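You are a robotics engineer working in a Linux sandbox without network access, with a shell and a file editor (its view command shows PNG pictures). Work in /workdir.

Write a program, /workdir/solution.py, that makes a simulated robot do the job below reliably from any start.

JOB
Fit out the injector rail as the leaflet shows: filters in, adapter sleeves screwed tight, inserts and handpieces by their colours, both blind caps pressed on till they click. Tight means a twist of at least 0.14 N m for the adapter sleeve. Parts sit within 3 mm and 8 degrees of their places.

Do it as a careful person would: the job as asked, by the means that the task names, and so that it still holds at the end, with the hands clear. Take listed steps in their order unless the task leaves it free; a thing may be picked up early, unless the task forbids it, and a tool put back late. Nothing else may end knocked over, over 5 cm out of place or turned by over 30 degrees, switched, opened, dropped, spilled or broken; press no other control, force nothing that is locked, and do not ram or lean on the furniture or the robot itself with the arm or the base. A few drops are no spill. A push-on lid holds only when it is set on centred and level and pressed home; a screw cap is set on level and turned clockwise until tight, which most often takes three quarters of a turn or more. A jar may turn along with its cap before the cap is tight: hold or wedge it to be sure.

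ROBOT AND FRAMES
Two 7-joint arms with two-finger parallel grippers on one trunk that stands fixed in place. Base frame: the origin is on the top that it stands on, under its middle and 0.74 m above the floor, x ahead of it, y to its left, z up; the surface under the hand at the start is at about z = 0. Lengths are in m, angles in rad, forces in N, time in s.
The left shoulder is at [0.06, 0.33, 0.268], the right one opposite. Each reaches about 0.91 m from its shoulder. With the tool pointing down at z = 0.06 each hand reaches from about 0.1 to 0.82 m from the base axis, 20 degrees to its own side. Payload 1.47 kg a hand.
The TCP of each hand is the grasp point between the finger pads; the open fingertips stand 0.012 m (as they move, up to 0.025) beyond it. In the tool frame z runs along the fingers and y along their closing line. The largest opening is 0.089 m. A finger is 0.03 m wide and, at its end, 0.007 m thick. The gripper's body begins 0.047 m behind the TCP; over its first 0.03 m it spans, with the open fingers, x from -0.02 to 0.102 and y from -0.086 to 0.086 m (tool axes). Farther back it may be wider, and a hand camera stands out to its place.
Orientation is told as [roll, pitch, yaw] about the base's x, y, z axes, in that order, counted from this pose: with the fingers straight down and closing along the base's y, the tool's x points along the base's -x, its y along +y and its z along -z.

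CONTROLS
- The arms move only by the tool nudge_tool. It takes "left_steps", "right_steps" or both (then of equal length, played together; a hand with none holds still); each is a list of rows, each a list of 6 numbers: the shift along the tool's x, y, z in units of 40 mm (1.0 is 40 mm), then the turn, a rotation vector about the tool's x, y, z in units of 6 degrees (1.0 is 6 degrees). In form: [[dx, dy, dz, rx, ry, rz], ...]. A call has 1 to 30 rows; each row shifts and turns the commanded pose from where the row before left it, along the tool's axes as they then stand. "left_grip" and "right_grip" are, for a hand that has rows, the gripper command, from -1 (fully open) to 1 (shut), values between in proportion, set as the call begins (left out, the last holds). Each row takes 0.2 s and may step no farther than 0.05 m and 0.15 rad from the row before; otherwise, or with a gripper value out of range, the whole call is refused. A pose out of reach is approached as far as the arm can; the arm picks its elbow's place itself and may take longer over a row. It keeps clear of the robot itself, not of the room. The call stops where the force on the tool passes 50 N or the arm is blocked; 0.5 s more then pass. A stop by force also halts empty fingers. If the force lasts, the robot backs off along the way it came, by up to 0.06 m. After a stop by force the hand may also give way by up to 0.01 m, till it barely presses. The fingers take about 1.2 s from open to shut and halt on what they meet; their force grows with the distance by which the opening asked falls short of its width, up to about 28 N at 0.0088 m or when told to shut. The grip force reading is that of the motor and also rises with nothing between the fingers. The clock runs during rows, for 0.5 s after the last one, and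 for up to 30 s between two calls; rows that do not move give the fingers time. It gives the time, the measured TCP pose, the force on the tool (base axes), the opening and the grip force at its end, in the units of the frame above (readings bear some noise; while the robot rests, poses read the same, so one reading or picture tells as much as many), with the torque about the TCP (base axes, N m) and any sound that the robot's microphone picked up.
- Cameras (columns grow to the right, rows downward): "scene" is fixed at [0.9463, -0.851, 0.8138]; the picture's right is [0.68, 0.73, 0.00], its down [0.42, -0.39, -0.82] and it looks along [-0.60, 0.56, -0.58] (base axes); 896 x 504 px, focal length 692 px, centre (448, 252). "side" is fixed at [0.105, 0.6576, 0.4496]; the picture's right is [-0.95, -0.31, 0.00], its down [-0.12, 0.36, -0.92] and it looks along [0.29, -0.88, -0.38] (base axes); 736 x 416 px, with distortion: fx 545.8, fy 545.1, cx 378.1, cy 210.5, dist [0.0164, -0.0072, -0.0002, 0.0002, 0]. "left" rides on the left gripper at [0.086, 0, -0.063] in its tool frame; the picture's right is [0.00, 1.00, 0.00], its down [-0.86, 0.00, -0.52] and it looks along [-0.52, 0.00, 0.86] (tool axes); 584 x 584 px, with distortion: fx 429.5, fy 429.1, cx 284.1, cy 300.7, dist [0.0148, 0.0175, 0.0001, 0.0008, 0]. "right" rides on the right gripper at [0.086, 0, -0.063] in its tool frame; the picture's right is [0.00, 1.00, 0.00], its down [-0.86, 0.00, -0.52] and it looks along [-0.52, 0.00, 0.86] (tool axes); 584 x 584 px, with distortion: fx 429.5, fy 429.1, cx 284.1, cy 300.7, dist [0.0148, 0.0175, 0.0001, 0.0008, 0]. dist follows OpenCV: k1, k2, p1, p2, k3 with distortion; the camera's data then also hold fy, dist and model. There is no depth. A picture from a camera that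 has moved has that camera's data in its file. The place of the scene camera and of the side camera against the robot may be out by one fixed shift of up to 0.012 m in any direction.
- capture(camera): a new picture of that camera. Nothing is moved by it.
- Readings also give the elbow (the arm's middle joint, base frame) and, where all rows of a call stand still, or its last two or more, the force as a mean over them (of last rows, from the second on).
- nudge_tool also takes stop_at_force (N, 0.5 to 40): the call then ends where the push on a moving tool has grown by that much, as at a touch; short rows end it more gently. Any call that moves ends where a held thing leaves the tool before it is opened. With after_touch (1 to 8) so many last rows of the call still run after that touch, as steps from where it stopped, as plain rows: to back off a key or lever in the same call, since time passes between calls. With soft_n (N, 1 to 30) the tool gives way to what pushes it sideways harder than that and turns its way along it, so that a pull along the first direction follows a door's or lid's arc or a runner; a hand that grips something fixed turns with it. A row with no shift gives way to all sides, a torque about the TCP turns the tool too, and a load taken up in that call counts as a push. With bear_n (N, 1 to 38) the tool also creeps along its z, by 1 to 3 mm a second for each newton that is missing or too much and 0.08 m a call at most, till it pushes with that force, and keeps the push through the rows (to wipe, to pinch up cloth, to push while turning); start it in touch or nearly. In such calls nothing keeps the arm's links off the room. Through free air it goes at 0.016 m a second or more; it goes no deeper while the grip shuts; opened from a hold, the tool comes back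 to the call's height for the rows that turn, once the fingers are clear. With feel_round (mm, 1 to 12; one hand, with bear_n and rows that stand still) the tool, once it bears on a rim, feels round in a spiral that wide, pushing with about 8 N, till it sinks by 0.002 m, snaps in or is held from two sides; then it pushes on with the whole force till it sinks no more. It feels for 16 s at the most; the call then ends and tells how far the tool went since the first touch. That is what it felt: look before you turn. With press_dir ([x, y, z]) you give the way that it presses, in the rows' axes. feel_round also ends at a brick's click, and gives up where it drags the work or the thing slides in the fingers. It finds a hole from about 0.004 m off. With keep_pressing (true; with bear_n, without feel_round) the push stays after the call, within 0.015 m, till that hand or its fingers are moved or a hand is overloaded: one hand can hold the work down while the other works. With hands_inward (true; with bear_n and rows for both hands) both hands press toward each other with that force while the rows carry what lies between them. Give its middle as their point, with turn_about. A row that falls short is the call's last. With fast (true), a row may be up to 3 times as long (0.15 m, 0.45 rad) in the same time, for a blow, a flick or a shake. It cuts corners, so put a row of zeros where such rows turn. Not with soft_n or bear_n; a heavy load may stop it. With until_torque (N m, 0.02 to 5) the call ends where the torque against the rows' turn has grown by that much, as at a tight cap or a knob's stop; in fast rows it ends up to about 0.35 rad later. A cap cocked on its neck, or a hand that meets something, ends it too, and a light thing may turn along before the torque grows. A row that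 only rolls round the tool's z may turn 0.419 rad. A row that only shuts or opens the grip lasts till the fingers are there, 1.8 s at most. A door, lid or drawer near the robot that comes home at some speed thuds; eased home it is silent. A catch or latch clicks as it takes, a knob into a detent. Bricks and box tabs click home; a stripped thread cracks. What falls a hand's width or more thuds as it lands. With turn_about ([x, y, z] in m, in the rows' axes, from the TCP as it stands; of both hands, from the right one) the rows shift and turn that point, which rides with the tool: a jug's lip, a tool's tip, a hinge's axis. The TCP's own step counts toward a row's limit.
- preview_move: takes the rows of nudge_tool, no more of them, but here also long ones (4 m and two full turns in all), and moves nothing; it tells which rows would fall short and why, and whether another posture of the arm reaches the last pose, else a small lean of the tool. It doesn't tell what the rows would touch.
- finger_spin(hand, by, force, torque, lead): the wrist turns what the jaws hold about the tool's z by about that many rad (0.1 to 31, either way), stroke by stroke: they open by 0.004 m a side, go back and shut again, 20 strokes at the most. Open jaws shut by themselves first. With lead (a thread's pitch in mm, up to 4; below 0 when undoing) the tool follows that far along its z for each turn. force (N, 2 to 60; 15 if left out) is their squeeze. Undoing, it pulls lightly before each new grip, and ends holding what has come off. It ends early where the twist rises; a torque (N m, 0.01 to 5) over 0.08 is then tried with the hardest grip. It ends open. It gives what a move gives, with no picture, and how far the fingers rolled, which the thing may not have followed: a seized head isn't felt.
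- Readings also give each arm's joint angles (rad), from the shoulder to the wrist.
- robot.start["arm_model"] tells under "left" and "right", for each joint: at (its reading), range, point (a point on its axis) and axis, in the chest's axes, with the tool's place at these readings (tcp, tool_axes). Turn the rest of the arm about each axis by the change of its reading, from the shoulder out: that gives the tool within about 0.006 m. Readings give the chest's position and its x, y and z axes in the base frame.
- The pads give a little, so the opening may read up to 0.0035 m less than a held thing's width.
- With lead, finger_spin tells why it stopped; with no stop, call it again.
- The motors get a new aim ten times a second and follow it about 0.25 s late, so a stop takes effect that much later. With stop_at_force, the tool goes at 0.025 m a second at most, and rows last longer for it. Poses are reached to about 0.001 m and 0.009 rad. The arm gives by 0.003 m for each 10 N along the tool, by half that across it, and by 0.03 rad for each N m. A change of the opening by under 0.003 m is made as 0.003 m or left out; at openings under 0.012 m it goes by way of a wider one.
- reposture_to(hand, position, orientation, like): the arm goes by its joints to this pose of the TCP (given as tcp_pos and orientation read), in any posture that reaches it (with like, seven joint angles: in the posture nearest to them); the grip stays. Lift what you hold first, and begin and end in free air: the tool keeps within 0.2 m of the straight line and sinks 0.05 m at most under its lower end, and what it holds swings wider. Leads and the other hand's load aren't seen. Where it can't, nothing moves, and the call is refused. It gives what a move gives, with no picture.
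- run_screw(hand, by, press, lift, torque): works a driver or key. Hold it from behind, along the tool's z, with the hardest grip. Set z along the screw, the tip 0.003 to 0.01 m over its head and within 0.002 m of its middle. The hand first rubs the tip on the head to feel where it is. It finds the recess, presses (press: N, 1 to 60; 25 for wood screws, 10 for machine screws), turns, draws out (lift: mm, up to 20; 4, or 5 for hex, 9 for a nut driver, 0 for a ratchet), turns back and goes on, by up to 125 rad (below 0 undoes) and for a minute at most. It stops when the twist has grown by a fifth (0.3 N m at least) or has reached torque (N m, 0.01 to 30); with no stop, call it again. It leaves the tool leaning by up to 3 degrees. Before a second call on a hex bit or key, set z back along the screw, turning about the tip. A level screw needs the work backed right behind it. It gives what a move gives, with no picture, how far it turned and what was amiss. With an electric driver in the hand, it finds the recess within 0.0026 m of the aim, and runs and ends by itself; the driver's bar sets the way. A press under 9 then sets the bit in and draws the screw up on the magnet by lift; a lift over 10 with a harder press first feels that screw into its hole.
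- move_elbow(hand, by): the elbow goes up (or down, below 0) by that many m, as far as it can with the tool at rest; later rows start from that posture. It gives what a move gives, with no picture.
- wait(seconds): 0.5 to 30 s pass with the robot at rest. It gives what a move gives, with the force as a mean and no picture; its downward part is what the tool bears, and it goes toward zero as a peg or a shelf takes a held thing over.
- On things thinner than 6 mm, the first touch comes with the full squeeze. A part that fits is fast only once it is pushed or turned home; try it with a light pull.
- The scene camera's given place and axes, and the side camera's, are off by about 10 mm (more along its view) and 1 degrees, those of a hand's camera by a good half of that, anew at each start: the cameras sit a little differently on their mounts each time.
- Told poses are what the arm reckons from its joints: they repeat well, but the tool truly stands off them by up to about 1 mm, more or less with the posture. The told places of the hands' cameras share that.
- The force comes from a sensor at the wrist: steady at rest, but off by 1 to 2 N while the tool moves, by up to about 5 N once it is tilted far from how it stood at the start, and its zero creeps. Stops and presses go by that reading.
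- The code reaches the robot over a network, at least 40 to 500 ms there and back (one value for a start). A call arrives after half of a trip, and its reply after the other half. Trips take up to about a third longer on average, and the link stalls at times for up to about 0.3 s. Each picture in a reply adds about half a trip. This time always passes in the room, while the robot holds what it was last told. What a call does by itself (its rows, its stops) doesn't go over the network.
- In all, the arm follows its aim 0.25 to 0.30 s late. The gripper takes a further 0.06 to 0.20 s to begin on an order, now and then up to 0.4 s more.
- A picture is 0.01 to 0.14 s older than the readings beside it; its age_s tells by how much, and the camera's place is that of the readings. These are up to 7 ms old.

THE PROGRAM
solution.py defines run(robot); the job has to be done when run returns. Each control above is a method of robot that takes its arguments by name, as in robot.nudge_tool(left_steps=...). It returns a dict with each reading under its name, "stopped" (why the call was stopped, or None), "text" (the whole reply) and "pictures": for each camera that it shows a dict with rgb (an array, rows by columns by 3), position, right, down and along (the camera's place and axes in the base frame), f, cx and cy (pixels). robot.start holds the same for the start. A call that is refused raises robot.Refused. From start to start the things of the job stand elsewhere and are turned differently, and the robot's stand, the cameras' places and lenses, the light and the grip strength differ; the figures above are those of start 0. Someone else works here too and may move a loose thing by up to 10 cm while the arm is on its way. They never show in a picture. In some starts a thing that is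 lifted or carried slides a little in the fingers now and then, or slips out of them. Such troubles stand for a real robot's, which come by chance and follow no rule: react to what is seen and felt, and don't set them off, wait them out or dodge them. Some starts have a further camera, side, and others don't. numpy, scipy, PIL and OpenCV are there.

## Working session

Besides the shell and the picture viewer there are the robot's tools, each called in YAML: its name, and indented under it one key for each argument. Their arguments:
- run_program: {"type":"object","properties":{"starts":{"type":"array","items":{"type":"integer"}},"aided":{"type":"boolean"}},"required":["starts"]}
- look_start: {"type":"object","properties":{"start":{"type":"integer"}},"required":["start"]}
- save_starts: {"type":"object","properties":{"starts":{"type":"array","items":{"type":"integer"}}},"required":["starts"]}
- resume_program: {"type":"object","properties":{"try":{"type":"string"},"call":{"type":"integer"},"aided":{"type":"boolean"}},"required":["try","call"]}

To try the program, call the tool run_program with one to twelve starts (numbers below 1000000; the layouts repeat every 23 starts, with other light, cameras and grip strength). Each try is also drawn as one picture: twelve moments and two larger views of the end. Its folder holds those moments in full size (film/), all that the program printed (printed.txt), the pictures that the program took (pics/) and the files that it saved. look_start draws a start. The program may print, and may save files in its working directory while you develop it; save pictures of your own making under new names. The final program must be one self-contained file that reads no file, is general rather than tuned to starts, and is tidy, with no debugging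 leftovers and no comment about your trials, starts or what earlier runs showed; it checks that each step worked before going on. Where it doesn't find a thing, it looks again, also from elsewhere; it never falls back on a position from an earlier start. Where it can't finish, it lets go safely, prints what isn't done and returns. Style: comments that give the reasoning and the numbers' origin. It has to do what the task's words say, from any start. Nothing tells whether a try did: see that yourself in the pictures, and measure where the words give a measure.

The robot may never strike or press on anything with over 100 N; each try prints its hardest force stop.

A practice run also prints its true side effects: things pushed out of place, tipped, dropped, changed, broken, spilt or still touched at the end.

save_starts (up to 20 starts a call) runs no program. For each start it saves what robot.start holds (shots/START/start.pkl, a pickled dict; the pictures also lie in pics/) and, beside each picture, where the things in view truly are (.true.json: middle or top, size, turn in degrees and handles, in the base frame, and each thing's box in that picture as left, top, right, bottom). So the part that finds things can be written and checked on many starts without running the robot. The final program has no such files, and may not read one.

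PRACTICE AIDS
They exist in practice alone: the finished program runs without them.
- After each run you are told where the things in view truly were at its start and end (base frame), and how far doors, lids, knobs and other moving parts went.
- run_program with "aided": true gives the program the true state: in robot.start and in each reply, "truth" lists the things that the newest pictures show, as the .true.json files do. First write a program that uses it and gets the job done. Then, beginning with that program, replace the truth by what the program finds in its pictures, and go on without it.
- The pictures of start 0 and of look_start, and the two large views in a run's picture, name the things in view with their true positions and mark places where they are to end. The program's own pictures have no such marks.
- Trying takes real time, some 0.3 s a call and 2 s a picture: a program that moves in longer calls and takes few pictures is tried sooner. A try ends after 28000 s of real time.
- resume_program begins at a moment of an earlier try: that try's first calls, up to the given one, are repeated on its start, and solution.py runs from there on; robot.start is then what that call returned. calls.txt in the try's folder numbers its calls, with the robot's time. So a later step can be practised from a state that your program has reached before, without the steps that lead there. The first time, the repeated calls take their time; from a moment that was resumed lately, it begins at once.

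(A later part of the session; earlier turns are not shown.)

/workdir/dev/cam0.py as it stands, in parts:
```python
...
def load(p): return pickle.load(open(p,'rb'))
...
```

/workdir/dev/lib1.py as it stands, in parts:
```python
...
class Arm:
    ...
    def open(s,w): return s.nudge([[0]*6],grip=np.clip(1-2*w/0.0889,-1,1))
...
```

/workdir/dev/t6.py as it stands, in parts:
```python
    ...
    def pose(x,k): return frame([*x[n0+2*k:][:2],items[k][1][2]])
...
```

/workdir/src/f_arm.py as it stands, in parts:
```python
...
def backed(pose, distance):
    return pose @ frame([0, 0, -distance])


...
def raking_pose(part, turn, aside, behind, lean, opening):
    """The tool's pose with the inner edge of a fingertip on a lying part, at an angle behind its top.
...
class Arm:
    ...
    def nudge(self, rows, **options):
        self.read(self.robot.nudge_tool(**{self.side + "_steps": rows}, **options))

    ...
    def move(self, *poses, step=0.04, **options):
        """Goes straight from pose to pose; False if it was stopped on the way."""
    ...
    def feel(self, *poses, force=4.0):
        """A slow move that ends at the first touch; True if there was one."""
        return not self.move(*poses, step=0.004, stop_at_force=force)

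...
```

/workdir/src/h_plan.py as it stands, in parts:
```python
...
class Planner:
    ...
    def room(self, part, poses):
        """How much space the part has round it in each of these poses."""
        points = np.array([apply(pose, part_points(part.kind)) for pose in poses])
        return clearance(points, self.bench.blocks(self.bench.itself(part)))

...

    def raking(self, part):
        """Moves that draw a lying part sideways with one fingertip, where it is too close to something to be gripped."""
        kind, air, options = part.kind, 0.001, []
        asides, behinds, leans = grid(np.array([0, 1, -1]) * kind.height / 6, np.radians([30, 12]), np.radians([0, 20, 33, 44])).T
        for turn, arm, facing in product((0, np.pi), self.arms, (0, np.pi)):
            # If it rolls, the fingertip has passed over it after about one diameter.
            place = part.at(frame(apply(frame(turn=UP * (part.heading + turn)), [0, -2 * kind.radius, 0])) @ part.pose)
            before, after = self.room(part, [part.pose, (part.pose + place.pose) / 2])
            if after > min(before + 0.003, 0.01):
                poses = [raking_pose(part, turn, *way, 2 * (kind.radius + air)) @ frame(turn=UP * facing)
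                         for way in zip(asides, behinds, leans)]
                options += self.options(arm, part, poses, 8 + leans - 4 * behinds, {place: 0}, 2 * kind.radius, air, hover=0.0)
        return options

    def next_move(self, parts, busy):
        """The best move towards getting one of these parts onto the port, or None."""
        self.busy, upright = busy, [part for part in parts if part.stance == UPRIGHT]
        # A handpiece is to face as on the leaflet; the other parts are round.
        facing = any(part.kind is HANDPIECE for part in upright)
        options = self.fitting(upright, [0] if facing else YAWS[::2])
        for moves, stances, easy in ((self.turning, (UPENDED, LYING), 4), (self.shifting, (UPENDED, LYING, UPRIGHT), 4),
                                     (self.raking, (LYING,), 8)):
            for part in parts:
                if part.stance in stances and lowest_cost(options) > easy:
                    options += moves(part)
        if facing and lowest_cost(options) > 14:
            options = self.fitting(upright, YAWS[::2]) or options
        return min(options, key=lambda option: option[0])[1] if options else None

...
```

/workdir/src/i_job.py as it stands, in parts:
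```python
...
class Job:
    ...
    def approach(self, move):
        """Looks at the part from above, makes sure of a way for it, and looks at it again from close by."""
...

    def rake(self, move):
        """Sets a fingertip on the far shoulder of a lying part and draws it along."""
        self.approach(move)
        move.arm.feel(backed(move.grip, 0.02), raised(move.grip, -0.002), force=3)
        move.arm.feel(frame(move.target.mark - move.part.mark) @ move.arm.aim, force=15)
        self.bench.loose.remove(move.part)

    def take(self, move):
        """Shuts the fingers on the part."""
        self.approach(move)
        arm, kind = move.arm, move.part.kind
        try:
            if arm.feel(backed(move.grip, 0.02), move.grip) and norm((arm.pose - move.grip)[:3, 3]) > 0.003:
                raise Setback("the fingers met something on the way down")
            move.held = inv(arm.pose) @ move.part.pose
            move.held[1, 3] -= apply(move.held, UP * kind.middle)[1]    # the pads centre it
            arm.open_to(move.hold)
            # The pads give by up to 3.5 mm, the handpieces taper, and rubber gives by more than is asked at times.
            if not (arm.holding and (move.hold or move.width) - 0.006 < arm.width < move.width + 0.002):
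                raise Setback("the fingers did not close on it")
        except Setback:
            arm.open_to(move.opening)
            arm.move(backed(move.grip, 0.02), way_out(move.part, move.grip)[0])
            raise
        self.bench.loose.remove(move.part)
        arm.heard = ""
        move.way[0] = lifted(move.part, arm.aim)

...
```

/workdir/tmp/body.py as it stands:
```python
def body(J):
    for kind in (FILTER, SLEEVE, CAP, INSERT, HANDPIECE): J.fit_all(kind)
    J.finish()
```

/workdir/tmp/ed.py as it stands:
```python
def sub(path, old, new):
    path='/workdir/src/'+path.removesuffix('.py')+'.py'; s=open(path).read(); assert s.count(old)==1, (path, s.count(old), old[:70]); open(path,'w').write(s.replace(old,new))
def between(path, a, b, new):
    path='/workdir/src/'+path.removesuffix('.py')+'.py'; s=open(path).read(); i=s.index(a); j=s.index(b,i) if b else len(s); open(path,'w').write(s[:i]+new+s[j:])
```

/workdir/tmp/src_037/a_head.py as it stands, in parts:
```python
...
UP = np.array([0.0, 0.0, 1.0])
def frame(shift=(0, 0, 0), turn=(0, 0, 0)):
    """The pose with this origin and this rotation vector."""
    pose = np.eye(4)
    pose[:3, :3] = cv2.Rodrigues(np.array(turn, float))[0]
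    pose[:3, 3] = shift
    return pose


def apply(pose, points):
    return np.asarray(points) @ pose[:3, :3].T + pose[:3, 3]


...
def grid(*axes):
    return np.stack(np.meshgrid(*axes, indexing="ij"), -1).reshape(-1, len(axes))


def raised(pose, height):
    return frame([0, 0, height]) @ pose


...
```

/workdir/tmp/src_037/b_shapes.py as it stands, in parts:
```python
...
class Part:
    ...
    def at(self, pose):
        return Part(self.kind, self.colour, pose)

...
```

```bash
cd /workdir && cat src/f_arm.py
```

```text
# ---------------------------------------------------------------------------------------------
# The arms
# ---------------------------------------------------------------------------------------------

DOWN = np.diag([-1.0, 1.0, -1.0, 1.0])   # the tool's pose at orientation [0, 0, 0]
TRAVEL = 0.33       # reposture_to may sink by 0.05: from here the fingertips still clear all that stands on the bench
WIDEST = 0.0889
AIR = 0.007         # between a part and each of the open fingers


def tool_pose(point, yaw, pitch=0.0):
    """The tool pointing down; it looks towards yaw, and a pitch below 0 leans it towards its camera."""
    return frame(point, UP * yaw) @ frame(turn=[0, pitch, 0]) @ DOWN


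def backed(pose, distance):
    return pose @ frame([0, 0, -distance])


def way_up(pose, z, back):
    """Two poses that lead up to that height: drawn back along the fingers by at most so much, then straight up."""
    out = backed(pose, np.clip((z - pose[2, 3]) / -pose[2, 2], 0, back))
    return [out, raised(out, max(0.0, z - out[2, 3]))]


def grip_pose(kind, point, yaw, pitch=0.0):
    """The tool's pose with the part that stands on this point between its fingertips."""
    # A leaning finger dips a corner, so it takes the short parts a little higher.
    tips = point + UP * (kind.reach + 0.008 * abs(np.tan(pitch)) * (kind.height < 0.03))
    return backed(tool_pose(tips, yaw, pitch), tip_depth(2 * kind.radius))


def foothold(size):
    """How far the fingertips stay off the bench when they hold a fallen part that is this high."""
    return max(0.0015, 0.35 * size - 0.006)


def fingertips(width):
    return grid([-0.016, 0.016], np.array([-1, 1]) * (width / 2 + 0.007), [tip_depth(width)])


def lying_grip(part, turn, aside, pitch, width):
    """The tool's pose astride a lying part: turned against its axis, and set aside along the pads."""
    pose = tool_pose(part.mark, part.heading + turn, pitch)
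    pose = frame(aside * np.cross(pose[:3, 1], UP)) @ pose
    lacking = part.floor + foothold(2 * part.kind.radius) - apply(pose, fingertips(width))[:, 2].min()
    return backed(pose, lacking / -pose[2, 2])


def lying_grips(part, by_ends):
    """The grips on a lying part's sides or on its ends, what each costs, and the size between the pads."""
    kind = part.kind
    width = kind.height if by_ends else 2 * kind.radius
    turns, asides, pitches = grid(np.array([0, np.pi]) + by_ends * np.pi / 2, [0, 0.008, -0.008, 0.013, -0.013, 0.0165, -0.0165],
                                  np.radians([0, -20, 20, -35, 35, 50])).T
    grips = [lying_grip(part, *way, width) for way in zip(turns, asides, pitches)]
    # Points 1 mm apart along the level line where it has that size; an insert's sides have it only on the flange.
    line = (grid([0], np.arange(-0.8 * kind.radius, 0.8 * kind.radius, 0.001), [kind.middle]) if by_ends else
            grid([0], [0], np.arange(0.016 if kind is INSERT else 0.001, kind.height, 0.001)))
    x, _, z = np.array([apply(inv(grip) @ part.pose, line) for grip in grips]).T
    bites = ((abs(x) < 0.015) & (z < tip_depth(width) - 0.001)).sum(0)
    return grips, np.where(bites > 3, 50 * abs(asides) + 3 * abs(pitches), np.inf), width


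def raking_pose(part, turn, aside, behind, lean, opening):
    """The tool's pose with the inner edge of a fingertip on a lying part, at an angle behind its top.

    With no turn, behind is to the left of its heading and the hand leans to the right.
    """
    edge = [aside, part.kind.radius * np.sin(behind), part.kind.radius * np.cos(behind)]
    pose = frame(part.mark, UP * (part.heading + turn)) @ frame(edge, [lean, 0, 0]) @ DOWN
    return pose @ frame([0, -opening / 2, -tip_depth(opening)])


def corner_grip(part, pitch):
    """A leaning grip whose fingertips clear the bench both now and after the quarter turn to the next stance."""
    kind, width = part.kind, 2 * part.kind.radius
    pose, ups, lacking = tool_pose(part.mark, part.heading + np.pi * (pitch < 0), pitch), [], []
    for state in (part, part.resting(part.mark, part.heading, part.stance + 1)):
        into = state.pose @ inv(part.pose)
        ups.append(into[2, :3])
        lacking.append(foothold(width if state.stance == LYING else kind.height)
                       - apply(into @ pose, fingertips(width))[:, 2].min())
    return frame(np.linalg.solve([*ups, pose[:3, 1]], [*lacking, 0])) @ pose


class Arm:
    """One arm with its hand and camera. aim is the commanded pose, from which nudge_tool counts its rows."""

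    def __init__(self, robot, side):
        self.robot, self.side = robot, side
        model, chest = robot.start["arm_model"][side], np.array(robot.start["chest position"])
        self.zero, self.limits = np.array(model["at"]), np.array(model["range"])
        # Rows stop turning the wrist at about 2.65 rad, and a straighter elbow than 0.8 rad moves poorly.
        self.limits[6], self.limits[3, 0] = (-2.65, 2.65), 0.8
        self.pivots = np.array(model["point"]) + chest
        self.axes = np.array(model["axis"]) / norm(model["axis"], axis=1, keepdims=True)
        self.tcp, self.tool = np.array(model["tcp"]) + chest, Rotation.from_matrix(np.transpose(model["tool_axes"]))
        self.base = self.pivots[0] * [1, 1, 0]
        self.sign = np.sign(self.base[1])
        self.mount, self.offsets = CAMERA, []
        self.heard = ""     # the sounds during this arm's moves, since it last took a part
        self.read(robot.start)
        self.aim = self.pose

    def read(self, reply):
        self.pose = frame(reply[self.side + "_tcp_pos"],
                          Rotation.from_euler("xyz", reply[self.side + "_orientation"]).as_rotvec()) @ DOWN
        self.width, self.squeeze = reply[self.side + "_width"], reply[self.side + "_grip_force"]
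        self.stopped = reply.get("stopped") or ""
        self.heard += str(reply.get("heard") or "")

    @property
    def holding(self):
        """Empty fingers either press on nothing or are shut. Rubber pushes back with 1 N or more."""
        return self.squeeze > 0.5 and self.width > 0.005

    def look(self):
        """A picture. The hand's pose is taken from the picture's own data, as the arm may have settled since."""
        picture = self.robot.capture(camera=self.side)["pictures"][self.side]
        turn = Rotation.from_matrix(np.c_[picture["right"], picture["down"], picture["along"]] @ CAMERA[:3, :3].T)
        self.offsets.append(turn.inv().apply(picture["position"] - self.pose[:3, 3]))
        self.pose = frame(picture["position"] - turn.apply(np.median(self.offsets, axis=0)), turn.as_rotvec())
        return View(picture, self.pose, self.width, self.mount)

    def bearing(self, pose):
        """Where the tool is round the arm's column, and how the wrist is turned against that (0 to 2 pi)."""
        azimuth = np.arctan2(*(pose[:3, 3] - self.base)[1::-1])
        return azimuth, (yaw_of(pose) - azimuth) % (2 * np.pi)

    def posture(self, pose):
        """Rough joint angles for this pose, with the elbow up and the wrist away from its stops."""
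        azimuth, wrist = self.bearing(pose)
        return [-self.sign * azimuth, -0.2, 0.0, 2.4, 0.0, 0.9, self.sign * (wrist - np.pi)]

    def leeway(self, poses, blocks=()):
        """For each pose, the least angle that a joint has left to its stops.

        It is -1 where the pose is out of reach, or where the forearm would come too near one of the blocks.
        """
        poses = np.array(poses)
        wanted, q = Rotation.from_matrix(poses[:, :3, :3]), np.array([self.posture(pose) for pose in poses])
        for _ in range(20):
            turn, shift, pivots, axes = Rotation.identity(len(q)), 0, [], []
            for pivot, axis, angle in zip(self.pivots, self.axes, (q - self.zero).T):
                pivots.append(turn.apply(pivot) + shift)
                axes.append(turn.apply(axis))
                turn = turn * Rotation.from_rotvec(np.outer(angle, axis))
                shift = pivots[-1] - turn.apply(pivot)
            tcp = turn.apply(self.tcp) + shift
            # The seventh equation keeps the elbow in the upright plane; 0.3 m weighs a turn against a shift.
            error = np.c_[poses[:, :3, 3] - tcp, 0.3 * (wanted * (turn * self.tool).inv()).as_rotvec(), -0.1 * q[:, 2]]
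            rates = np.stack([np.c_[np.cross(axis, tcp - pivot), 0.3 * axis, np.full(len(q), 0.1 * (k == 2))]
                              for k, (pivot, axis) in enumerate(zip(pivots, axes))], axis=1)
            step = np.linalg.solve(rates @ rates.transpose(0, 2, 1) + 1e-4 * np.eye(7), rates @ error[..., None])[..., 0]
            q = np.clip(q + step / np.maximum(1, abs(step).max(1, keepdims=True) / 0.5), *self.limits.T)
        left = np.minimum(q - self.limits[:, 0], self.limits[:, 1] - q)
        # The forearm runs from over the column to the wrist, 0.3 behind the TCP, and has to pass the mast at the origin.
        mast = norm(np.linspace(self.base, poses[:, :3, 3] - 0.3 * poses[:, :3, 2], 30)[..., :2], axis=2).min(0)
        # It is 0.1 thick, and cranked sideways by 0.06. These points lie just inside its lower face.
        forearm = np.stack([pivots[4] + self.sign * back * axes[4] + aside * axes[5] - 0.035 * UP
                            for back, aside in grid(np.linspace(0, 0.3, 6), [-0.06, 0, 0.06])], axis=1)
        able = (abs(error).max(1) < 0.001) & (mast > 0.075) & (clearance(forearm, blocks) > 0.05)
        return np.where(able, left.min(1), -1.0)

    def nudge(self, rows, **options):
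        self.read(self.robot.nudge_tool(**{self.side + "_steps": rows}, **options))

    def rows(self, poses, step, turn_step=0.14):
        rows, last = [], self.aim
        for pose in poses:
            shift, turn = apply(inv(last), pose[:3, 3]), turn_between(last, pose)
            count = max(1, int(np.ceil(max(norm(shift) / step, norm(turn) / turn_step))))
            rows += [np.r_[shift @ frame(turn=turn * k / count)[:3, :3] / 0.04, turn / np.radians(6)] / count
                     for k in range(count)]
            last = pose
        return np.array(rows).tolist()

    def can(self, poses):
        """Whether the robot itself finds all of this way within reach."""
        preview = self.robot.preview_move(**{self.side + "_steps": self.rows(poses, np.inf, np.inf)})
        return "fall short" not in preview["text"]

    def move(self, *poses, step=0.04, **options):
        """Goes straight from pose to pose; False if it was stopped on the way."""
        rows = self.rows(poses, step)
        for first in range(0, len(rows), 30):
            self.nudge(rows[first:first + 30], **options)
            if self.stopped:
                self.aim = self.pose
                return False
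        self.aim = poses[-1]
        return True

    def go(self, *poses, **options):
        """A move through free air, which has to arrive."""
        if not self.move(*poses, **options) or norm((self.pose - self.aim)[:3, 3]) > 0.006:
            self.aim = self.pose
            raise Setback(f"the {self.side} arm did not get through: {self.stopped or 'it fell short'}")

    def feel(self, *poses, force=4.0):
        """A slow move that ends at the first touch; True if there was one."""
        return not self.move(*poses, step=0.004, stop_at_force=force)

    def press(self, force, **options):
        """Pushes straight down with that force, which leaves the aim 0.4 mm too deep for each newton."""
        self.nudge([[0.0] * 6] * 6, bear_n=force, press_dir=(-self.aim[2, :3]).tolist(), **options)
        self.aim = raised(self.pose, -0.0004 * force)

    def open_to(self, width):
        self.nudge([[0.0] * 6], **{self.side + "_grip": float(np.clip(1 - 2 * width / WIDEST, -1, 1))})

    def reposture(self, pose):
        try:
            self.read(self.robot.reposture_to(
                hand=self.side, position=pose[:3, 3].tolist(), like=np.array(self.posture(pose)).tolist(),
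                orientation=Rotation.from_matrix((pose @ DOWN)[:3, :3]).as_euler("xyz").tolist()))
        except self.robot.Refused as refusal:
            if abs(self.bearing(pose)[0] - self.bearing(self.pose)[0]) < 1:
                raise Setback(f"the {self.side} arm can't get there: {refusal}") from refusal
            # A wide swing bulges by more than the 0.2 that reposture_to allows, so it is made in two halves.
            self.reposture(self.arc(self.pose, pose, 0, 1)[9])
            self.reposture(pose)
        self.aim = pose
        if self.stopped or norm((self.pose - pose)[:3, 3]) > 0.006:
            self.aim = self.pose
            raise Setback(f"the {self.side} arm did not get there: {self.stopped}")

    def spin(self, by, lead):
        """Turns a sleeve on its thread; whether it came up against the torque, which is 1.5 times that asked for."""
        self.read(self.robot.finger_spin(hand=self.side, by=by, lead=lead, force=15, torque=0.22))
        self.aim = self.pose
        return "torque" in self.stopped

    def rise(self):
        if self.pose[2, 3] < TRAVEL - 0.01:
            self.move(raised(self.aim, TRAVEL - self.aim[2, 3]))

    def park(self):
        """Out of the other arm's way, high above its own end of the bench."""
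        self.rise()
        self.reposture(tool_pose(self.base + [0.24, self.sign * 0.17, 0.36], np.pi))

    def arc(self, start, end, bulge, righting):
        """Level poses from one to the other round the column, with the wrist turning the way that is open.

        Half way, the curve swerves to its left by bulge, and the hand has lost that share of its lean.
        """
        (azimuth, wrist), (to_azimuth, to_wrist) = self.bearing(start), self.bearing(end)
        radius, to_radius = apart(start[:3, 3], self.base), apart(end[:3, 3], self.base)
        swing, spin = to_azimuth - azimuth, to_azimuth + to_wrist - azimuth - wrist
        lean = turn_between(start, frame(turn=-UP * spin) @ end)
        aside, poses = np.cross(UP, (end - start)[:3, 3]) / (apart(start[:3, 3], end[:3, 3]) + 1e-6), []
        for share in np.linspace(0, 1, 21)[1:]:
            angle, out, swell = azimuth + share * swing, radius + share * (to_radius - radius), np.sin(np.pi * share)
            pose = frame(turn=UP * share * spin) @ start @ frame(turn=share * lean)
            pose = frame(turn=np.cross(UP, pose[:3, 2]) * righting * swell) @ pose
            pose[:3, 3] = self.base + [out * np.cos(angle), out * np.sin(angle), start[2, 3]] + aside * bulge * swell
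            poses.append(pose)
        return poses
```

View /workdir/runs/038_start132/pics/541_right.png

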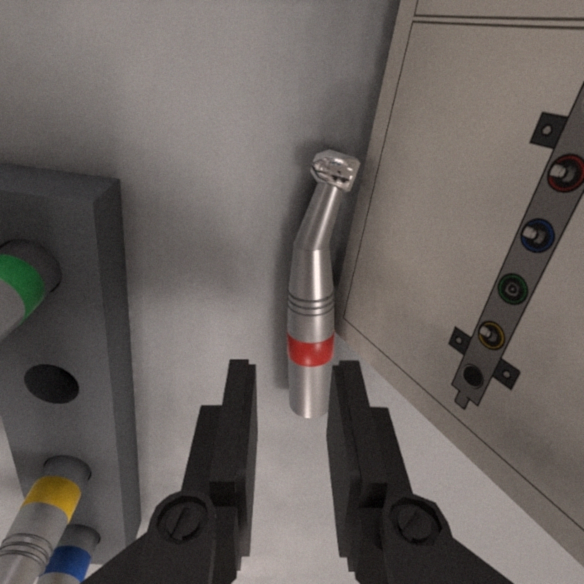

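```bash
cd /workdir && sed -n 485,497p runs/038_start132/calls.txt | cut -c1-400; sed -n 20,28p runs/038_start132/calls.txt | cut -c1-400; cat dev/cut.sh; cat tmp/body5.py; cat dev/resume.py
```

```text
485 1260.0 s capture
486 1262.1 s preview_move
487 1264.1 s nudge_tool
488 1273.4 s nudge_tool
489 1275.4 s nudge_tool
490 1275.6 s capture
491 1279.5 s nudge_tool
492 1281.3 s nudge_tool
493 1282.3 s nudge_tool
494 1283.7 s nudge_tool
495 1286.7 s nudge_tool
496 1289.1 s reposture_to
497 1292.3 s reposture_to
20 36.0 s nudge_tool
21 38.9 s reposture_to
22 41.8 s reposture_to
23 42.8 s nudge_tool
24 44.2 s reposture_to
25 44.5 s capture
26 46.3 s nudge_tool
27 49.0 s reposture_to
28 49.3 s capture
#!/bin/bash
# cut.sh run from to : compact view of the log between two call numbers
awk -v a=$2 -v b=$3 '$1 ~ /^[0-9]+$/ {n=$1} n>=a && n<=b' /workdir/runs/$1/out.txt | sed -E 's/ +/ /g; s/\[ /[/g; s/ \]/]/g; s/r\[[^]]*\]//g; s/(fit|work)\///g; s/stop_at_force/saf/' | cut -c1-${4:-230}
def body(J):
    B = J.bench; J.arm = J.arms[1]
    B.loose = [p for p in B.loose if str(p) != 'red handpiece']; B.fallen.add(HANDPIECE)
    J.fit(HANDPIECE, 'red', 1); print(len(J.done))
"""resume.py RUN NFITTED body.py : dev solution that restores a job's state from a run's log and runs body(job)."""
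import sys,pickle,base64,subprocess,zlib,os
sys.path.insert(0,'/workdir/dev')
RUN,n,body=sys.argv[1],int(sys.argv[2]),open(sys.argv[3]).read()
G=pickle.load(open(f'/workdir/runs/{RUN}/log.pkl','rb')); s=int(RUN.split('start')[1])
st=pickle.load(open(f'/workdir/shots/{s%23}/start.pkl','rb'))
snap=G.get('snaps',{}).get(n); cache=f'/workdir/tmp/snap_{RUN}_{n}.pkl'
if snap is None and os.path.exists(cache): snap=pickle.load(open(cache,'rb'))
if snap is None:
    from t17 import *
    J,B=surveyed(RUN)
    for k,c,p in steps[:n]:
        part=B.waiting(k,c)[0]; B.loose.remove(part); B.fitted.append(B.seated(J.arms[0],k,c,p))
        if not k.sunk: B.clearings.append(part.pos)
    P = lambda ps: [(p.kind.name, p.colour, p.pose.copy(), p.score) for p in ps]
    snap=dict(loose=P(B.loose), fitted=P(B.fitted), holders=B.holders, boards=B.boards, clearings=list(B.clearings), ports={a.side: p.copy() for a, p in B.ports.items()})
    pickle.dump(snap,open(cache,'wb'))
print('call',snap.get('call'))
state=dict(rail=G['rail'],mounts=G['mounts'],start={k:st[k] for k in ('arm_model','chest position')},snap=snap)
subprocess.run('/workdir/build.sh',stdout=subprocess.DEVNULL,cwd='/workdir')
open('/workdir/solution.py','a').write(f'''
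import base64 as _b64, zlib as _zl
_S = _pickle.loads(_zl.decompress(_b64.b64decode({base64.b64encode(zlib.compress(pickle.dumps(state)))!r})))
{body}
def _run(robot):
    robot.start = {{**_S['start'], **robot.start}}
    if 'left_tcp_pos' not in robot.start: robot.start.update(robot.wait(seconds=0.5))
    J = Job(robot); B = J.bench; B.rail = _S['rail']; J.colours = ['red', 'blue', 'green', 'yellow']
    for a in J.arms: a.mount = _S['mounts'][a.side]
    J.arm = min(J.arms, key=lambda a: abs(a.pose[1, 3] + 0.0))
    middle = list(enumerate(J.colours, start=1))
    J.steps = [(FILTER, "", p) for p, _ in middle] + [(SLEEVE, "", p) for p, _ in middle] + [(CAP, "", 0), (CAP, "", 5)] + [(k, c, p) for k in (INSERT, HANDPIECE) for p, c in middle]
    _restore(J, _S['snap']); J.done = dict(zip(J.steps, B.fitted))
    body(J)
''')
```

```bash
cd /workdir && cat dev/t87.py; cat dev/t85.py; cat tmp/ed.py; grep -n "def hand_points" -A28 src/*.py | cut -d- -f3- | cut -c1-150; grep -n "^FILTER\|^SLEEVE\|^CAP\|^INSERT\|^HANDPIECE" -A2 src/b_shapes.py | cut -c1-170; python3 - <<'E'
import json
d=json.load(open('/workdir/shots/0/pics/000_scene.true.json'))
for t in (d if isinstance(d,list) else d.get('things',d)):
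    if 'leaf' in str(t): print(t)
E
```

```text
from t28 import *
cases=(('037_start132',14,HANDPIECE,'red',(0.482,-0.3669),99,1,LYING),('037_start132',17,HANDPIECE,'red',(0.482,-0.3669),99,1,LYING),('037_start134',12,INSERT,'green',(0.109,-0.262),124,3,LYING),('035_start130',7,SLEEVE,'',(0.1205,-0.2545),-8,4,LYING))
if __name__=='__main__':
  for run,n,kind,col,xy,h,port,st in cases:
    J,B=bench_of(run,n); B.loose=[p for p in B.loose if (p.kind,p.colour)!=(kind,col)]
    p=Part(kind,col,tilted(kind,[*xy,kind.radius],np.radians(h),kind.slope) if st==LYING else frame([*xy,0])); B.loose.append(p)
    P=Planner(J.arms[1:],B,port); t=time.time(); m=P.next_move([p],J.arms[1])
    print(run,m and (m.width,m.hover,np.degrees(yaw_of(m.grip)).round(),np.degrees(np.arcsin(m.grip[2,:2])),m.target.mark),lowest_cost(P.shifting(p)),lowest_cost(P.raking(p)),'room',P.room(p,[p.pose]),time.time()-t)
# Monte Carlo: share of fallen parts for which the planner has a move
from t28 import *
def sample(rng,kind,B):
    src={FILTER:(0.395,0.13),SLEEVE:(0.25,0.09),CAP:(0.25,-0.38),INSERT:(0.24,-0.41),HANDPIECE:(0.385,-0.41)}[kind]
    stance=LYING if kind in (FILTER,HANDPIECE) else rng.choice([LYING,LYING,UPENDED,UPRIGHT])
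    sort=Part(kind,'green' if kind in (INSERT,HANDPIECE) else '',np.eye(4))
    blocks=B.blocks()+[block(frame(a),0,0,0,0.012,0.08) for a in ([0.06,0.33,0],[0.06,-0.33,0])]
    free=lambda p:clearance(apply(p.pose,part_points(kind)),blocks)>0.0005 and (abs(apply(inv(B.rail),p.mark)[:2]-AREA[0])<AREA[1]).all()
    while True:
        a=np.array(src)+rng.normal(0,0.04,2); b=np.array([0.265,rng.uniform(-0.23,-0.05)]); xy=a+(b-a)*rng.random()+rng.normal(0,0.06,2); h=rng.uniform(0,2*np.pi)
        p=sort.resting(xy,h,stance)
        if stance==LYING: p=p.at(tilted(kind,p.mark,h,kind.slope))
        if free(p): break
    if stance==LYING and kind in (FILTER,SLEEVE,CAP):
        for _ in range(int(rng.exponential(70))):
            q=p.at(frame([-np.sin(h)*0.001,np.cos(h)*0.001,0])@p.pose)
            if not free(q): break
            p=q
    return p
def trial(kind,seed):
    n={FILTER:2,SLEEVE:6,CAP:9,INSERT:12,HANDPIECE:16}[kind]
    J,B=bench_of('034_start122',n); rng=np.random.default_rng(seed)
    col='green' if kind in (INSERT,HANDPIECE) else ''
    B.loose=[p for p in B.loose if p.kind in [FILTER,SLEEVE,CAP,INSERT,HANDPIECE][[2,6,9,12,16].index(n):]]
    B.loose.remove(B.waiting(kind,col)[0]); p=sample(rng,kind,B); B.loose.append(p)
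    P=Planner([a for a in J.arms if apart(p.mark,a.base*[1,-1,1])>0.26],B,5 if kind is CAP else 3)
    for _ in range(3):
        m=P.next_move([p],J.arms[1])
        if m is None or next(P.routes(m),None) is not None: break
        P.failed.append(m)
    else: m=None
    bad=m is None
    return bad,p,m,P
if __name__=='__main__':
    for kind in [dict(f=FILTER,s=SLEEVE,c=CAP,i=INSERT,h=HANDPIECE)[k] for k in sys.argv[1]]:
        bads=[]; N=int(sys.argv[2])
        for seed in range(N):
            bad,p,m,P=trial(kind,seed)
            if bad: bads.append(f'{seed}:({p.mark[0]:.3f},{p.mark[1]:.3f}) s{p.stance} h{np.degrees(p.heading):.0f} room{P.room(p,[p.pose])[0]*1e3:.0f}{" noroute" if P.failed else ""}')
        print(kind.name,len(bads),'of',N,*bads,sep=' | ',flush=True)
def sub(path, old, new):
    path='/workdir/src/'+path.removesuffix('.py')+'.py'; s=open(path).read(); assert s.count(old)==1, (path, s.count(old), old[:70]); open(path,'w').write(s.replace(old,new))
def between(path, a, b, new):
    path='/workdir/src/'+path.removesuffix('.py')+'.py'; s=open(path).read(); i=s.index(a); j=s.index(b,i) if b else len(s); open(path,'w').write(s[:i]+new+s[j:])
src/g_bench.py:17:def hand_points(width):
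    """The hand's surface in the tool frame, as measured in the other hand's pictures."""
    y, z = width / 2, tip_depth(width)
    half = np.vstack([skin((-0.016, 0.016), (y, y + 0.007), (z - 0.04, z), 0.009),              # finger
                      skin((-0.01, 0.01), (y + 0.007, y + 0.014), (z - 0.04, z - 0.01), 0.011),
                      skin((-0.014, 0.014), (y + 0.007, y + 0.02), (z - 0.055, z - 0.04), 0.015),  # its hinge
                      grid([-0.007, 0.007], [y + 0.026], [z - 0.056]),                           # the outer link
                      grid([-0.007, 0.007], [y + 0.032], [z - 0.063]),
                      grid([-0.007, 0.007], [y + 0.037], [z - 0.071]),
                      grid([-0.007, 0.007], [y + 0.042], [z - 0.08, z - 0.095])])
    return np.vstack([half, half * [1, -1, 1],
                      skin((-0.024, 0.024), (-0.04, 0.04), (-0.07, -0.047), 0.025),      # the body
                      skin((-0.037, 0.037), (-0.053, 0.053), (-0.16, -0.08), 0.03),
                      skin((-0.053, -0.03), (-0.018, 0.018), (-0.118, -0.077), 0.03),
                      skin((0.08, 0.114), (-0.015, 0.015), (-0.1, -0.06), 0.02),        # the camera and its bracket
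                      grid([0.06], [-0.015, 0.015], [-0.105]),
                      *[circle(0.047, z, 12) for z in (-0.19, -0.23, -0.27)]])            # the wrist


@lru_cache
def part_points(kind):
    return np.vstack([circle(kind.radius, z, 8) for z in np.linspace(0, kind.height, 2 + int(kind.height / 0.015))])


class Bench:
    """All that is known of the things on the bench."""

    def __init__(self, arms):
        self.rail, self.holders, self.boards = None, [], []
29:FILTER = Kind("filter", 0.006, 0.024, 0.012, rest=0.004, seat=0.034, mouth=0.046, slack=0.004, reach=0.0155, sunk=0.008,
30-              body=((0.005, 0.0), (0.006, 0.0015), (0.006, 0.0225), (0.005, 0.024)), rim=(0.005, 0.024), hole=(0.005, 0.0))
31:SLEEVE = Kind("sleeve", 0.016, 0.043, 0.0215, rest=0.0, seat=0.0345, mouth=0.046, slack=0.007, reach=0.026,
32-              body=((0.016, 0.0), (0.016, 0.0418)), rim=(0.0133, 0.0412), hole=(0.011, 0.0),
33-              streaks=((0.001, 0.022),), grooves=((0.0235, 0.0305),))
34:CAP = Kind("cap", 0.014, 0.02, 0.01, rest=0.0, seat=0.034, mouth=0.046, slack=0.009, reach=0.006, squash=0.004,
35-           body=((0.0134, 0.0), (0.014, 0.0005), (0.014, 0.018), (0.0125, 0.0198)))
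36:INSERT = Kind("insert", 0.016, 0.026, 0.013, rest=0.0, seat=0.063, mouth=0.0775, slack=0.006, reach=0.0165, squash=0.004,
37-              body=((0.0123, 0.0017), (0.0159, 0.0157), (0.0159, 0.0259)), rim=(0.01, 0.0246), slope=0.26)
38:HANDPIECE = Kind("handpiece", 0.0095, 0.119, 0.0368, rest=0.006, seat=0.066, mouth=0.089, slack=0.005, reach=0.052,
39-                 sunk=0.024, belts=((0.0095, 0.0014), (0.0098, 0.0308), (0.0098, 0.0427)),
40-                 streaks=((0.0, 0.031), (0.064, 0.11)))
```

```bash
cd /workdir && sed -n 40,200p src/g_bench.py; grep -n "def tip_depth" -A6 src/*.py | cut -c1-170; grep -n "def clearance" -A22 src/*.py | cut -d- -f3- | cut -c1-150; grep -n "def block" -A8 src/*.py | cut -d- -f3- | cut -c1-150
```

```text
class Bench:
    """All that is known of the things on the bench."""

    def __init__(self, arms):
        self.rail, self.holders, self.boards = None, [], []
        self.ports = {}       # for each arm, where its own joints and camera put the ports
        self.wanted = {FILTER, SLEEVE, CAP, INSERT, HANDPIECE}    # the kinds of which some are still to be fitted
        self.loose = []
        self.fitted = []      # what sits on the rail, in the order in which it went on
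        self.fallen = set()   # the kinds of which one may have fallen
        self.clearings = set()   # (x, y) of spots that a picture has shown bare
        # The robot's own mast between the arms, and their columns with the shoulders on top.
        self.robot = [block(np.eye(4), 0, 0, 0, 0.08, 0.047), block(np.eye(4), 0, 0, 0, 1, 0.022),
                      block(frame([-0.022, 0, 0]), 0.063, 0, 0.095, 0.125, 0.031),
                      block(frame([0.04, 0, 0]), 0.031, 0.023, 0.095, 0.125, 0.005)]
        for arm in arms:
            self.robot += [block(frame(arm.base), 0, 0, 0, 0.17, 0.065), block(frame(arm.base), 0, 0, 0.17, 0.33, 0.085)]

    def seated(self, arm, kind, colour, port):
        """The part as it is to sit on this port."""
        return Part(kind, colour, frame([*self.ports[arm][port, :2], kind.seat], UP * yaw_of(self.rail)))

    def on_port(self, port):
        return [part for part in self.fitted if apart(part.pos, apply(self.rail, PORTS[port])) < 0.01]

    def waiting(self, kind, colour):
        return [part for part in self.loose if part.kind is kind and part.colour == colour]

    def itself(self, part):
        """All entries that stand for this part: there is only one of each coloured sort."""
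        return self.waiting(part.kind, part.colour) if part.colour else [part]

    def rail_blocks(self):
        blocks = [block(self.rail, 0.02, 0.18, 0, 0.032), block(self.rail @ frame([0, -0.19, 0]), 0.008, 0.013, 0, 0.025)]
        blocks += [block(self.rail @ frame([0, y, 0]), 0.046, 0.0125, 0, 0.012) for y in (-0.12, 0.12)]
        return blocks + [block(self.rail @ frame(port), 0, 0, -0.02, 0, 0.01) for port in PORTS]

    @staticmethod
    def part_blocks(part):
        kind = part.kind
        if kind is not HANDPIECE:
            return [block(part.pose, 0, 0, 0, kind.height, kind.radius)]
        # It tapers above the grip, and its head stands 0.0155 off the axis, towards its own -x.
        head = (0, 0, 0.07, kind.height, 0.013) if part.stance == LYING else (0.0078, 0, 0.07, kind.height, 0.006)
        return [block(part.pose, 0, 0, 0, 0.07, kind.radius), block(part.pose @ frame([-head[0], 0, 0]), *head)]

    def things(self, but=()):
        parts = [part for part in self.loose + self.fitted if part not in but]
        return self.boards + self.holders + self.rail_blocks() + sum(map(self.part_blocks, parts), [])

    def blocks(self, but=()):
        return self.robot + self.things(but)

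    def screened(self, view, but):
        """The view, told what may stand in the line of sight."""
        view.screens = [screen for screen in self.blocks(but) if not any(screen is holder for holder in self.holders)]
        return view

    def has_room_for(self, part):
        """Whether a part can be there at all: holes and screws in the fixed things look much like parts."""
        foot, in_holder = np.array([[*part.mark[:2], part.floor]]), part.stance == UPRIGHT and 0.002 < part.floor < 0.01
        solid = self.robot + self.boards + self.rail_blocks() + self.holders * (not in_holder)
        # Only a handpiece is long enough to lean on something that is not right under it.
        borne = part.floor < 0.01 or part.kind is HANDPIECE or clearance(foot - UP * 0.002, solid) <= 0
        return (borne and clearance(foot + UP * 0.008, solid) > part.kind.radius - 0.005
                and (abs(apply(inv(self.rail), part.mark)[:2] - AREA[0]) < AREA[1]).all())

    def fence_off(self):
        """What stands more than 0.08 beyond the area that is looked over is not known, so it all counts as solid."""
        for side in ([1, 0], [0, 1], [0, -1]):
            self.boards.append(block(self.rail @ frame([*AREA[0] + (AREA[1] + 1.08) * side, 0]), 1, 1, 0, 0.25))

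    def note(self, view, *sort):
        """Adds the parts that this picture shows, and the fallen ones of that sort (kind, colour) if one is given.

        What it misses is kept, unless bare bench shows in its place.
        """
        found = find_parts(self.screened(view, self.loose))
        self.loose = [part for part in self.loose if not bare(view, part.mark[None], 0.025)[0]]
        if sort and sort[0] is not HANDPIECE:
            for floor in (0, 0.012, 0.031):     # the bench, the tray, and the stand or the rail
                found += find_fallen(view, *sort, floor, self.has_room_for)
        found = [part for part in found if part.kind in self.wanted and self.has_room_for(part)]
        for part in found:
            rivals = [old for old in self.loose if part.overlaps(old)]
            same = [old for old in rivals if (str(old), old.stance == LYING) == (str(part), part.stance == LYING)]
            if any(apart(old.mark, part.mark) < (0.012 if part.score < old.score - 0.2 else 0.005) for old in same):
                continue
            if all(other in same or other.score <= part.score for other in rivals + found if part.overlaps(other)):
                self.loose = [old for old in self.loose if old not in rivals] + [part]
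                if part.stance == UPRIGHT:
                    part.pose[:3, :3] = self.rail[:3, :3]
        spots = apply(self.rail, grid(np.linspace(-0.14, 0.14, 15), np.linspace(-0.36, 0.36, 19), [0]))
        self.clearings |= {(x, y) for x, y, _ in spots[bare(view, spots, 0.04)]}

    def add_holders(self):
        """The tray and the stand lie under the rows of filters and handpieces."""
        for kind, half_width, overhang, height in ((FILTER, 0.015, 0.022, 0.012), (HANDPIECE, 0.023, 0.026, 0.03)):
            row = [part.pos * [1, 1, 0] for part in self.loose if part.kind is kind]
            for a, b in combinations(row, 2):
                if apart(a, b) < 0.06:
                    pose = frame((a + b) / 2, UP * np.arctan2(*(b - a)[1::-1]))
                    self.holders.append(block(pose, apart(a, b) / 2 + overhang, half_width, 0, height))
src/a_head.py:103:def tip_depth(width):
src/a_head.py-104-    """How far the fingertips stand beyond the TCP: 0.012 when open, on links 0.055 long."""
src/a_head.py-105-    return np.sqrt(0.055 ** 2 - (width / 2 - 0.009) ** 2) - 0.030
src/a_head.py:70:def clearance(points, blocks, enough=0.06):
    """For each set of points (the last axis but one), its least distance from the blocks; 0 or less inside.

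    Heights are known better than places, so a gap above a block counts double.
    """
    least, flat = np.full(points.shape[:-2], enough), points.reshape(-1, 3)
    corners = grid(*np.c_[flat.min(0), flat.max(0)])
    for into, half, rounding in blocks:
        bounds = apply(into, corners)
        if (np.maximum(bounds.min(0), -bounds.max(0)) < half + rounding + enough).all():
            out = np.maximum(abs(apply(into, points)) - half, 0)
            side = np.hypot(out[..., 0], out[..., 1]) - rounding
            distance = np.where(out[..., 2] > 0, np.hypot(np.maximum(side, 0), 2 * out[..., 2]), side)
            least = np.minimum(least, distance.min(-1))
    return least


class Setback(Exception):
    """A step did not go as planned; the part is tried again from a fresh look, and in another way."""


class Upset(Setback):
    """Something has moved or slipped; the way it was tried was not to blame."""
src/a_head.py:65:def block(pose, half_x, half_y, low, high, rounding=0.0):
    """A box about the pose's z axis, grown sideways by rounding (a cylinder if it is only that)."""
    return inv(pose @ frame([0, 0, (low + high) / 2])), np.array([half_x, half_y, (high - low) / 2]), rounding


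def clearance(points, blocks, enough=0.06):
    """For each set of points (the last axis but one), its least distance from the blocks; 0 or less inside.

    Heights are known better than places, so a gap above a block counts double.

src/g_bench.py:91:    def blocks(self, but=()):
        return self.robot + self.things(but)

    def screened(self, view, but):
        """The view, told what may stand in the line of sight."""
        view.screens = [screen for screen in self.blocks(but) if not any(screen is holder for holder in self.holders)]
        return view

    def has_room_for(self, part):
```

```bash
cd /workdir/tmp && python3 - <<'E'
from ed import *
sub('f_arm','''    def open_to(self, width):''','''    def rub(self, towards):
        """Pushes that way with 5 N, and meanwhile goes to and fro by 8 mm along the breadth of the fingers."""
        rows = [[0.1 * way, 0, 0, 0, 0, 0] for way in (1, -1, -1, 1) * 7]
        self.nudge(rows, bear_n=5, press_dir=(towards @ self.aim[:3, :3] / norm(towards)).tolist())
        self.aim = self.pose

    def open_to(self, width):''')
between('i_job','    def rake(self, move):','    def take(self, move):','''    def rake(self, move):
        """Works a fingertip down behind a lying part, and draws the part out along the bench."""
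        arm, outward = move.arm, move.target.mark - move.part.mark
        self.approach(move)
        arm.feel(backed(move.grip, 0.02), raised(move.grip, -0.002), force=3)
        # Rubbing takes away the friction that would jam the part, so it slips forward from under the fingertip.
        # The push slants by a little more than the leaflet does.
        arm.rub(0.4 * outward / norm(outward) - UP)
        arm.move(raised(arm.aim, 0.003))
        arm.open_to(move.hold)
        arm.feel(frame(outward) @ arm.aim, force=15)
        move.target.pose[:2, 3] = (arm.pose @ move.held)[:2, 3]
        self.bench.loose.remove(move.part)

''')
between('h_plan','    def raking(self, part):','    def next_move(','''    def raking(self, part):
        """Moves that draw a lying part 0.02 sideways, where it is too close to something for a finger to pass."""
        kind, air, options = part.kind, 0.002, []
        asides, behinds, leans = grid(np.array([0, 1, -1]) * kind.height / 6, np.radians([35, 20]),
                                      np.radians([0, 10, 20, 30, 40])).T
        for turn, arm, facing in product((0, np.pi), self.arms, (0, np.pi)):
            place = part.at(frame(apply(frame(turn=UP * (part.heading + turn)), [0, -0.02, 0])) @ part.pose)
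            before, after = self.room(part, [part.pose, place.pose])
            if after > min(before + 0.003, 0.01):
                poses = [raking_pose(part, turn, *way, 2 * (kind.radius + air)) @ frame(turn=UP * facing)
                         for way in zip(asides, behinds, leans)]
                options += self.options(arm, part, poses, 9 + leans - 5 * behinds, {place: 0}, 2 * kind.radius, air, hover=0.0)
        return options

''')
E
cd /workdir/dev && python3 t87.py; cd .. && python3 dev/resume.py 037_start132 14 tmp/body5.py
```

```text
037_start132 (0.019, 0.0, np.float64(99.0), array([0., 0.]), array([ 0.4622, -0.37  ,  0.0095])) inf 8.366369918895868 room [0.] 1.4885687828063965
037_start132 (0.019, 0.0, np.float64(99.0), array([  0., -20.]), array([ 0.4622, -0.37  ,  0.0095])) inf 7.949722765073848 room [0.] 1.3528473377227783
037_start134 (0.032, 0.0, np.float64(124.0), array([-0., 40.]), array([ 0.1256, -0.2508,  0.016 ])) inf 9.553555097048749 room [-0.0002] 1.5048084259033203
035_start130 (0.043, 0.055, np.float64(-98.0), array([-35.,  -0.]), array([ 0.2247, -0.4994,  0.016 ])) 5.144301329162959 6.864266572034675 room [0.0079] 1.5897119045257568
call 446
```

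resume_program:
  try: "037_start132"
  call: 468

```text
start 132: the program ran to its end; ended at 1433 s after 84 calls; force stops 0; side effects: none; picture: runs/039_start132/film.png
truly, at the start (base frame, m): ceramic filter middle [0.395, 0.201, 0.016], turned -90.0 degrees; red insert middle [0.193, -0.327, 0.013], turned -60.0 degrees; red-banded handpiece middle [0.382, -0.389, 0.063], turned -180.0 degrees; ceramic filter middle [0.395, 0.157, 0.016], turned -90.0 degrees; blue insert middle [0.193, -0.405, 0.013], turned -94.0 degrees; blue-banded handpiece middle [0.382, -0.493, 0.066], turned -180.0 degrees; ceramic filter middle [0.394, 0.114, 0.016], turned -92.0 degrees; green insert middle [0.301, -0.434, 0.013], turned -115.0 degrees; green-banded handpiece middle [0.385, -0.337, 0.066], turned -180.0 degrees; ceramic filter middle [0.395, 0.069, 0.016], turned -100.0 degrees; yellow insert middle [0.13, -0.474, 0.013], turned -96.0 degrees; yellow-banded handpiece middle [0.382, -0.441, 0.06], turned -180.0 degrees; adapter sleeve middle [0.147, 0.075, 0.022], turned -56.0 degrees; adapter sleeve middle [0.167, 0.149, 0.022], turned -60.0 degrees; adapter sleeve middle [0.244, 0.117, 0.022], turned -65.0 degrees; adapter sleeve middle [0.314, 0.2, 0.022], turned -64.0 degrees
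truly, at the end (base frame, m): red insert middle [0.265, -0.05, 0.076], turned -58.0 degrees; red-banded handpiece middle [0.262, -0.05, 0.122], turned -177.0 degrees; blue insert middle [0.265, -0.11, 0.076], turned -115.0 degrees; blue-banded handpiece middle [0.382, -0.493, 0.066], turned -180.0 degrees; green insert middle [0.264, -0.17, 0.076], turned -154.0 degrees; green-banded handpiece middle [0.385, -0.337, 0.066], turned -180.0 degrees; yellow insert middle [0.265, -0.23, 0.076], turned -97.0 degrees; yellow-banded handpiece middle [0.382, -0.441, 0.06], turned -180.0 degrees; adapter sleeve middle [0.265, -0.17, 0.056], turned -56.0 degrees; adapter sleeve middle [0.265, -0.23, 0.056], turned -53.0 degrees; adapter sleeve middle [0.265, -0.11, 0.056], turned -85.0 degrees; adapter sleeve middle [0.265, -0.05, 0.056], turned -58.0 degrees; blind cap middle [0.265, -0.29, 0.044], turned -63.0 degrees; blind cap middle [0.265, 0.01, 0.044], turned -97.0 degrees; injector rail leaflet middle [0.589, -0.15, 0.133], turned -89.0 degrees
red handpiece: it does not lie as it seemed to from afar
red handpiece: things have been moved
15
```

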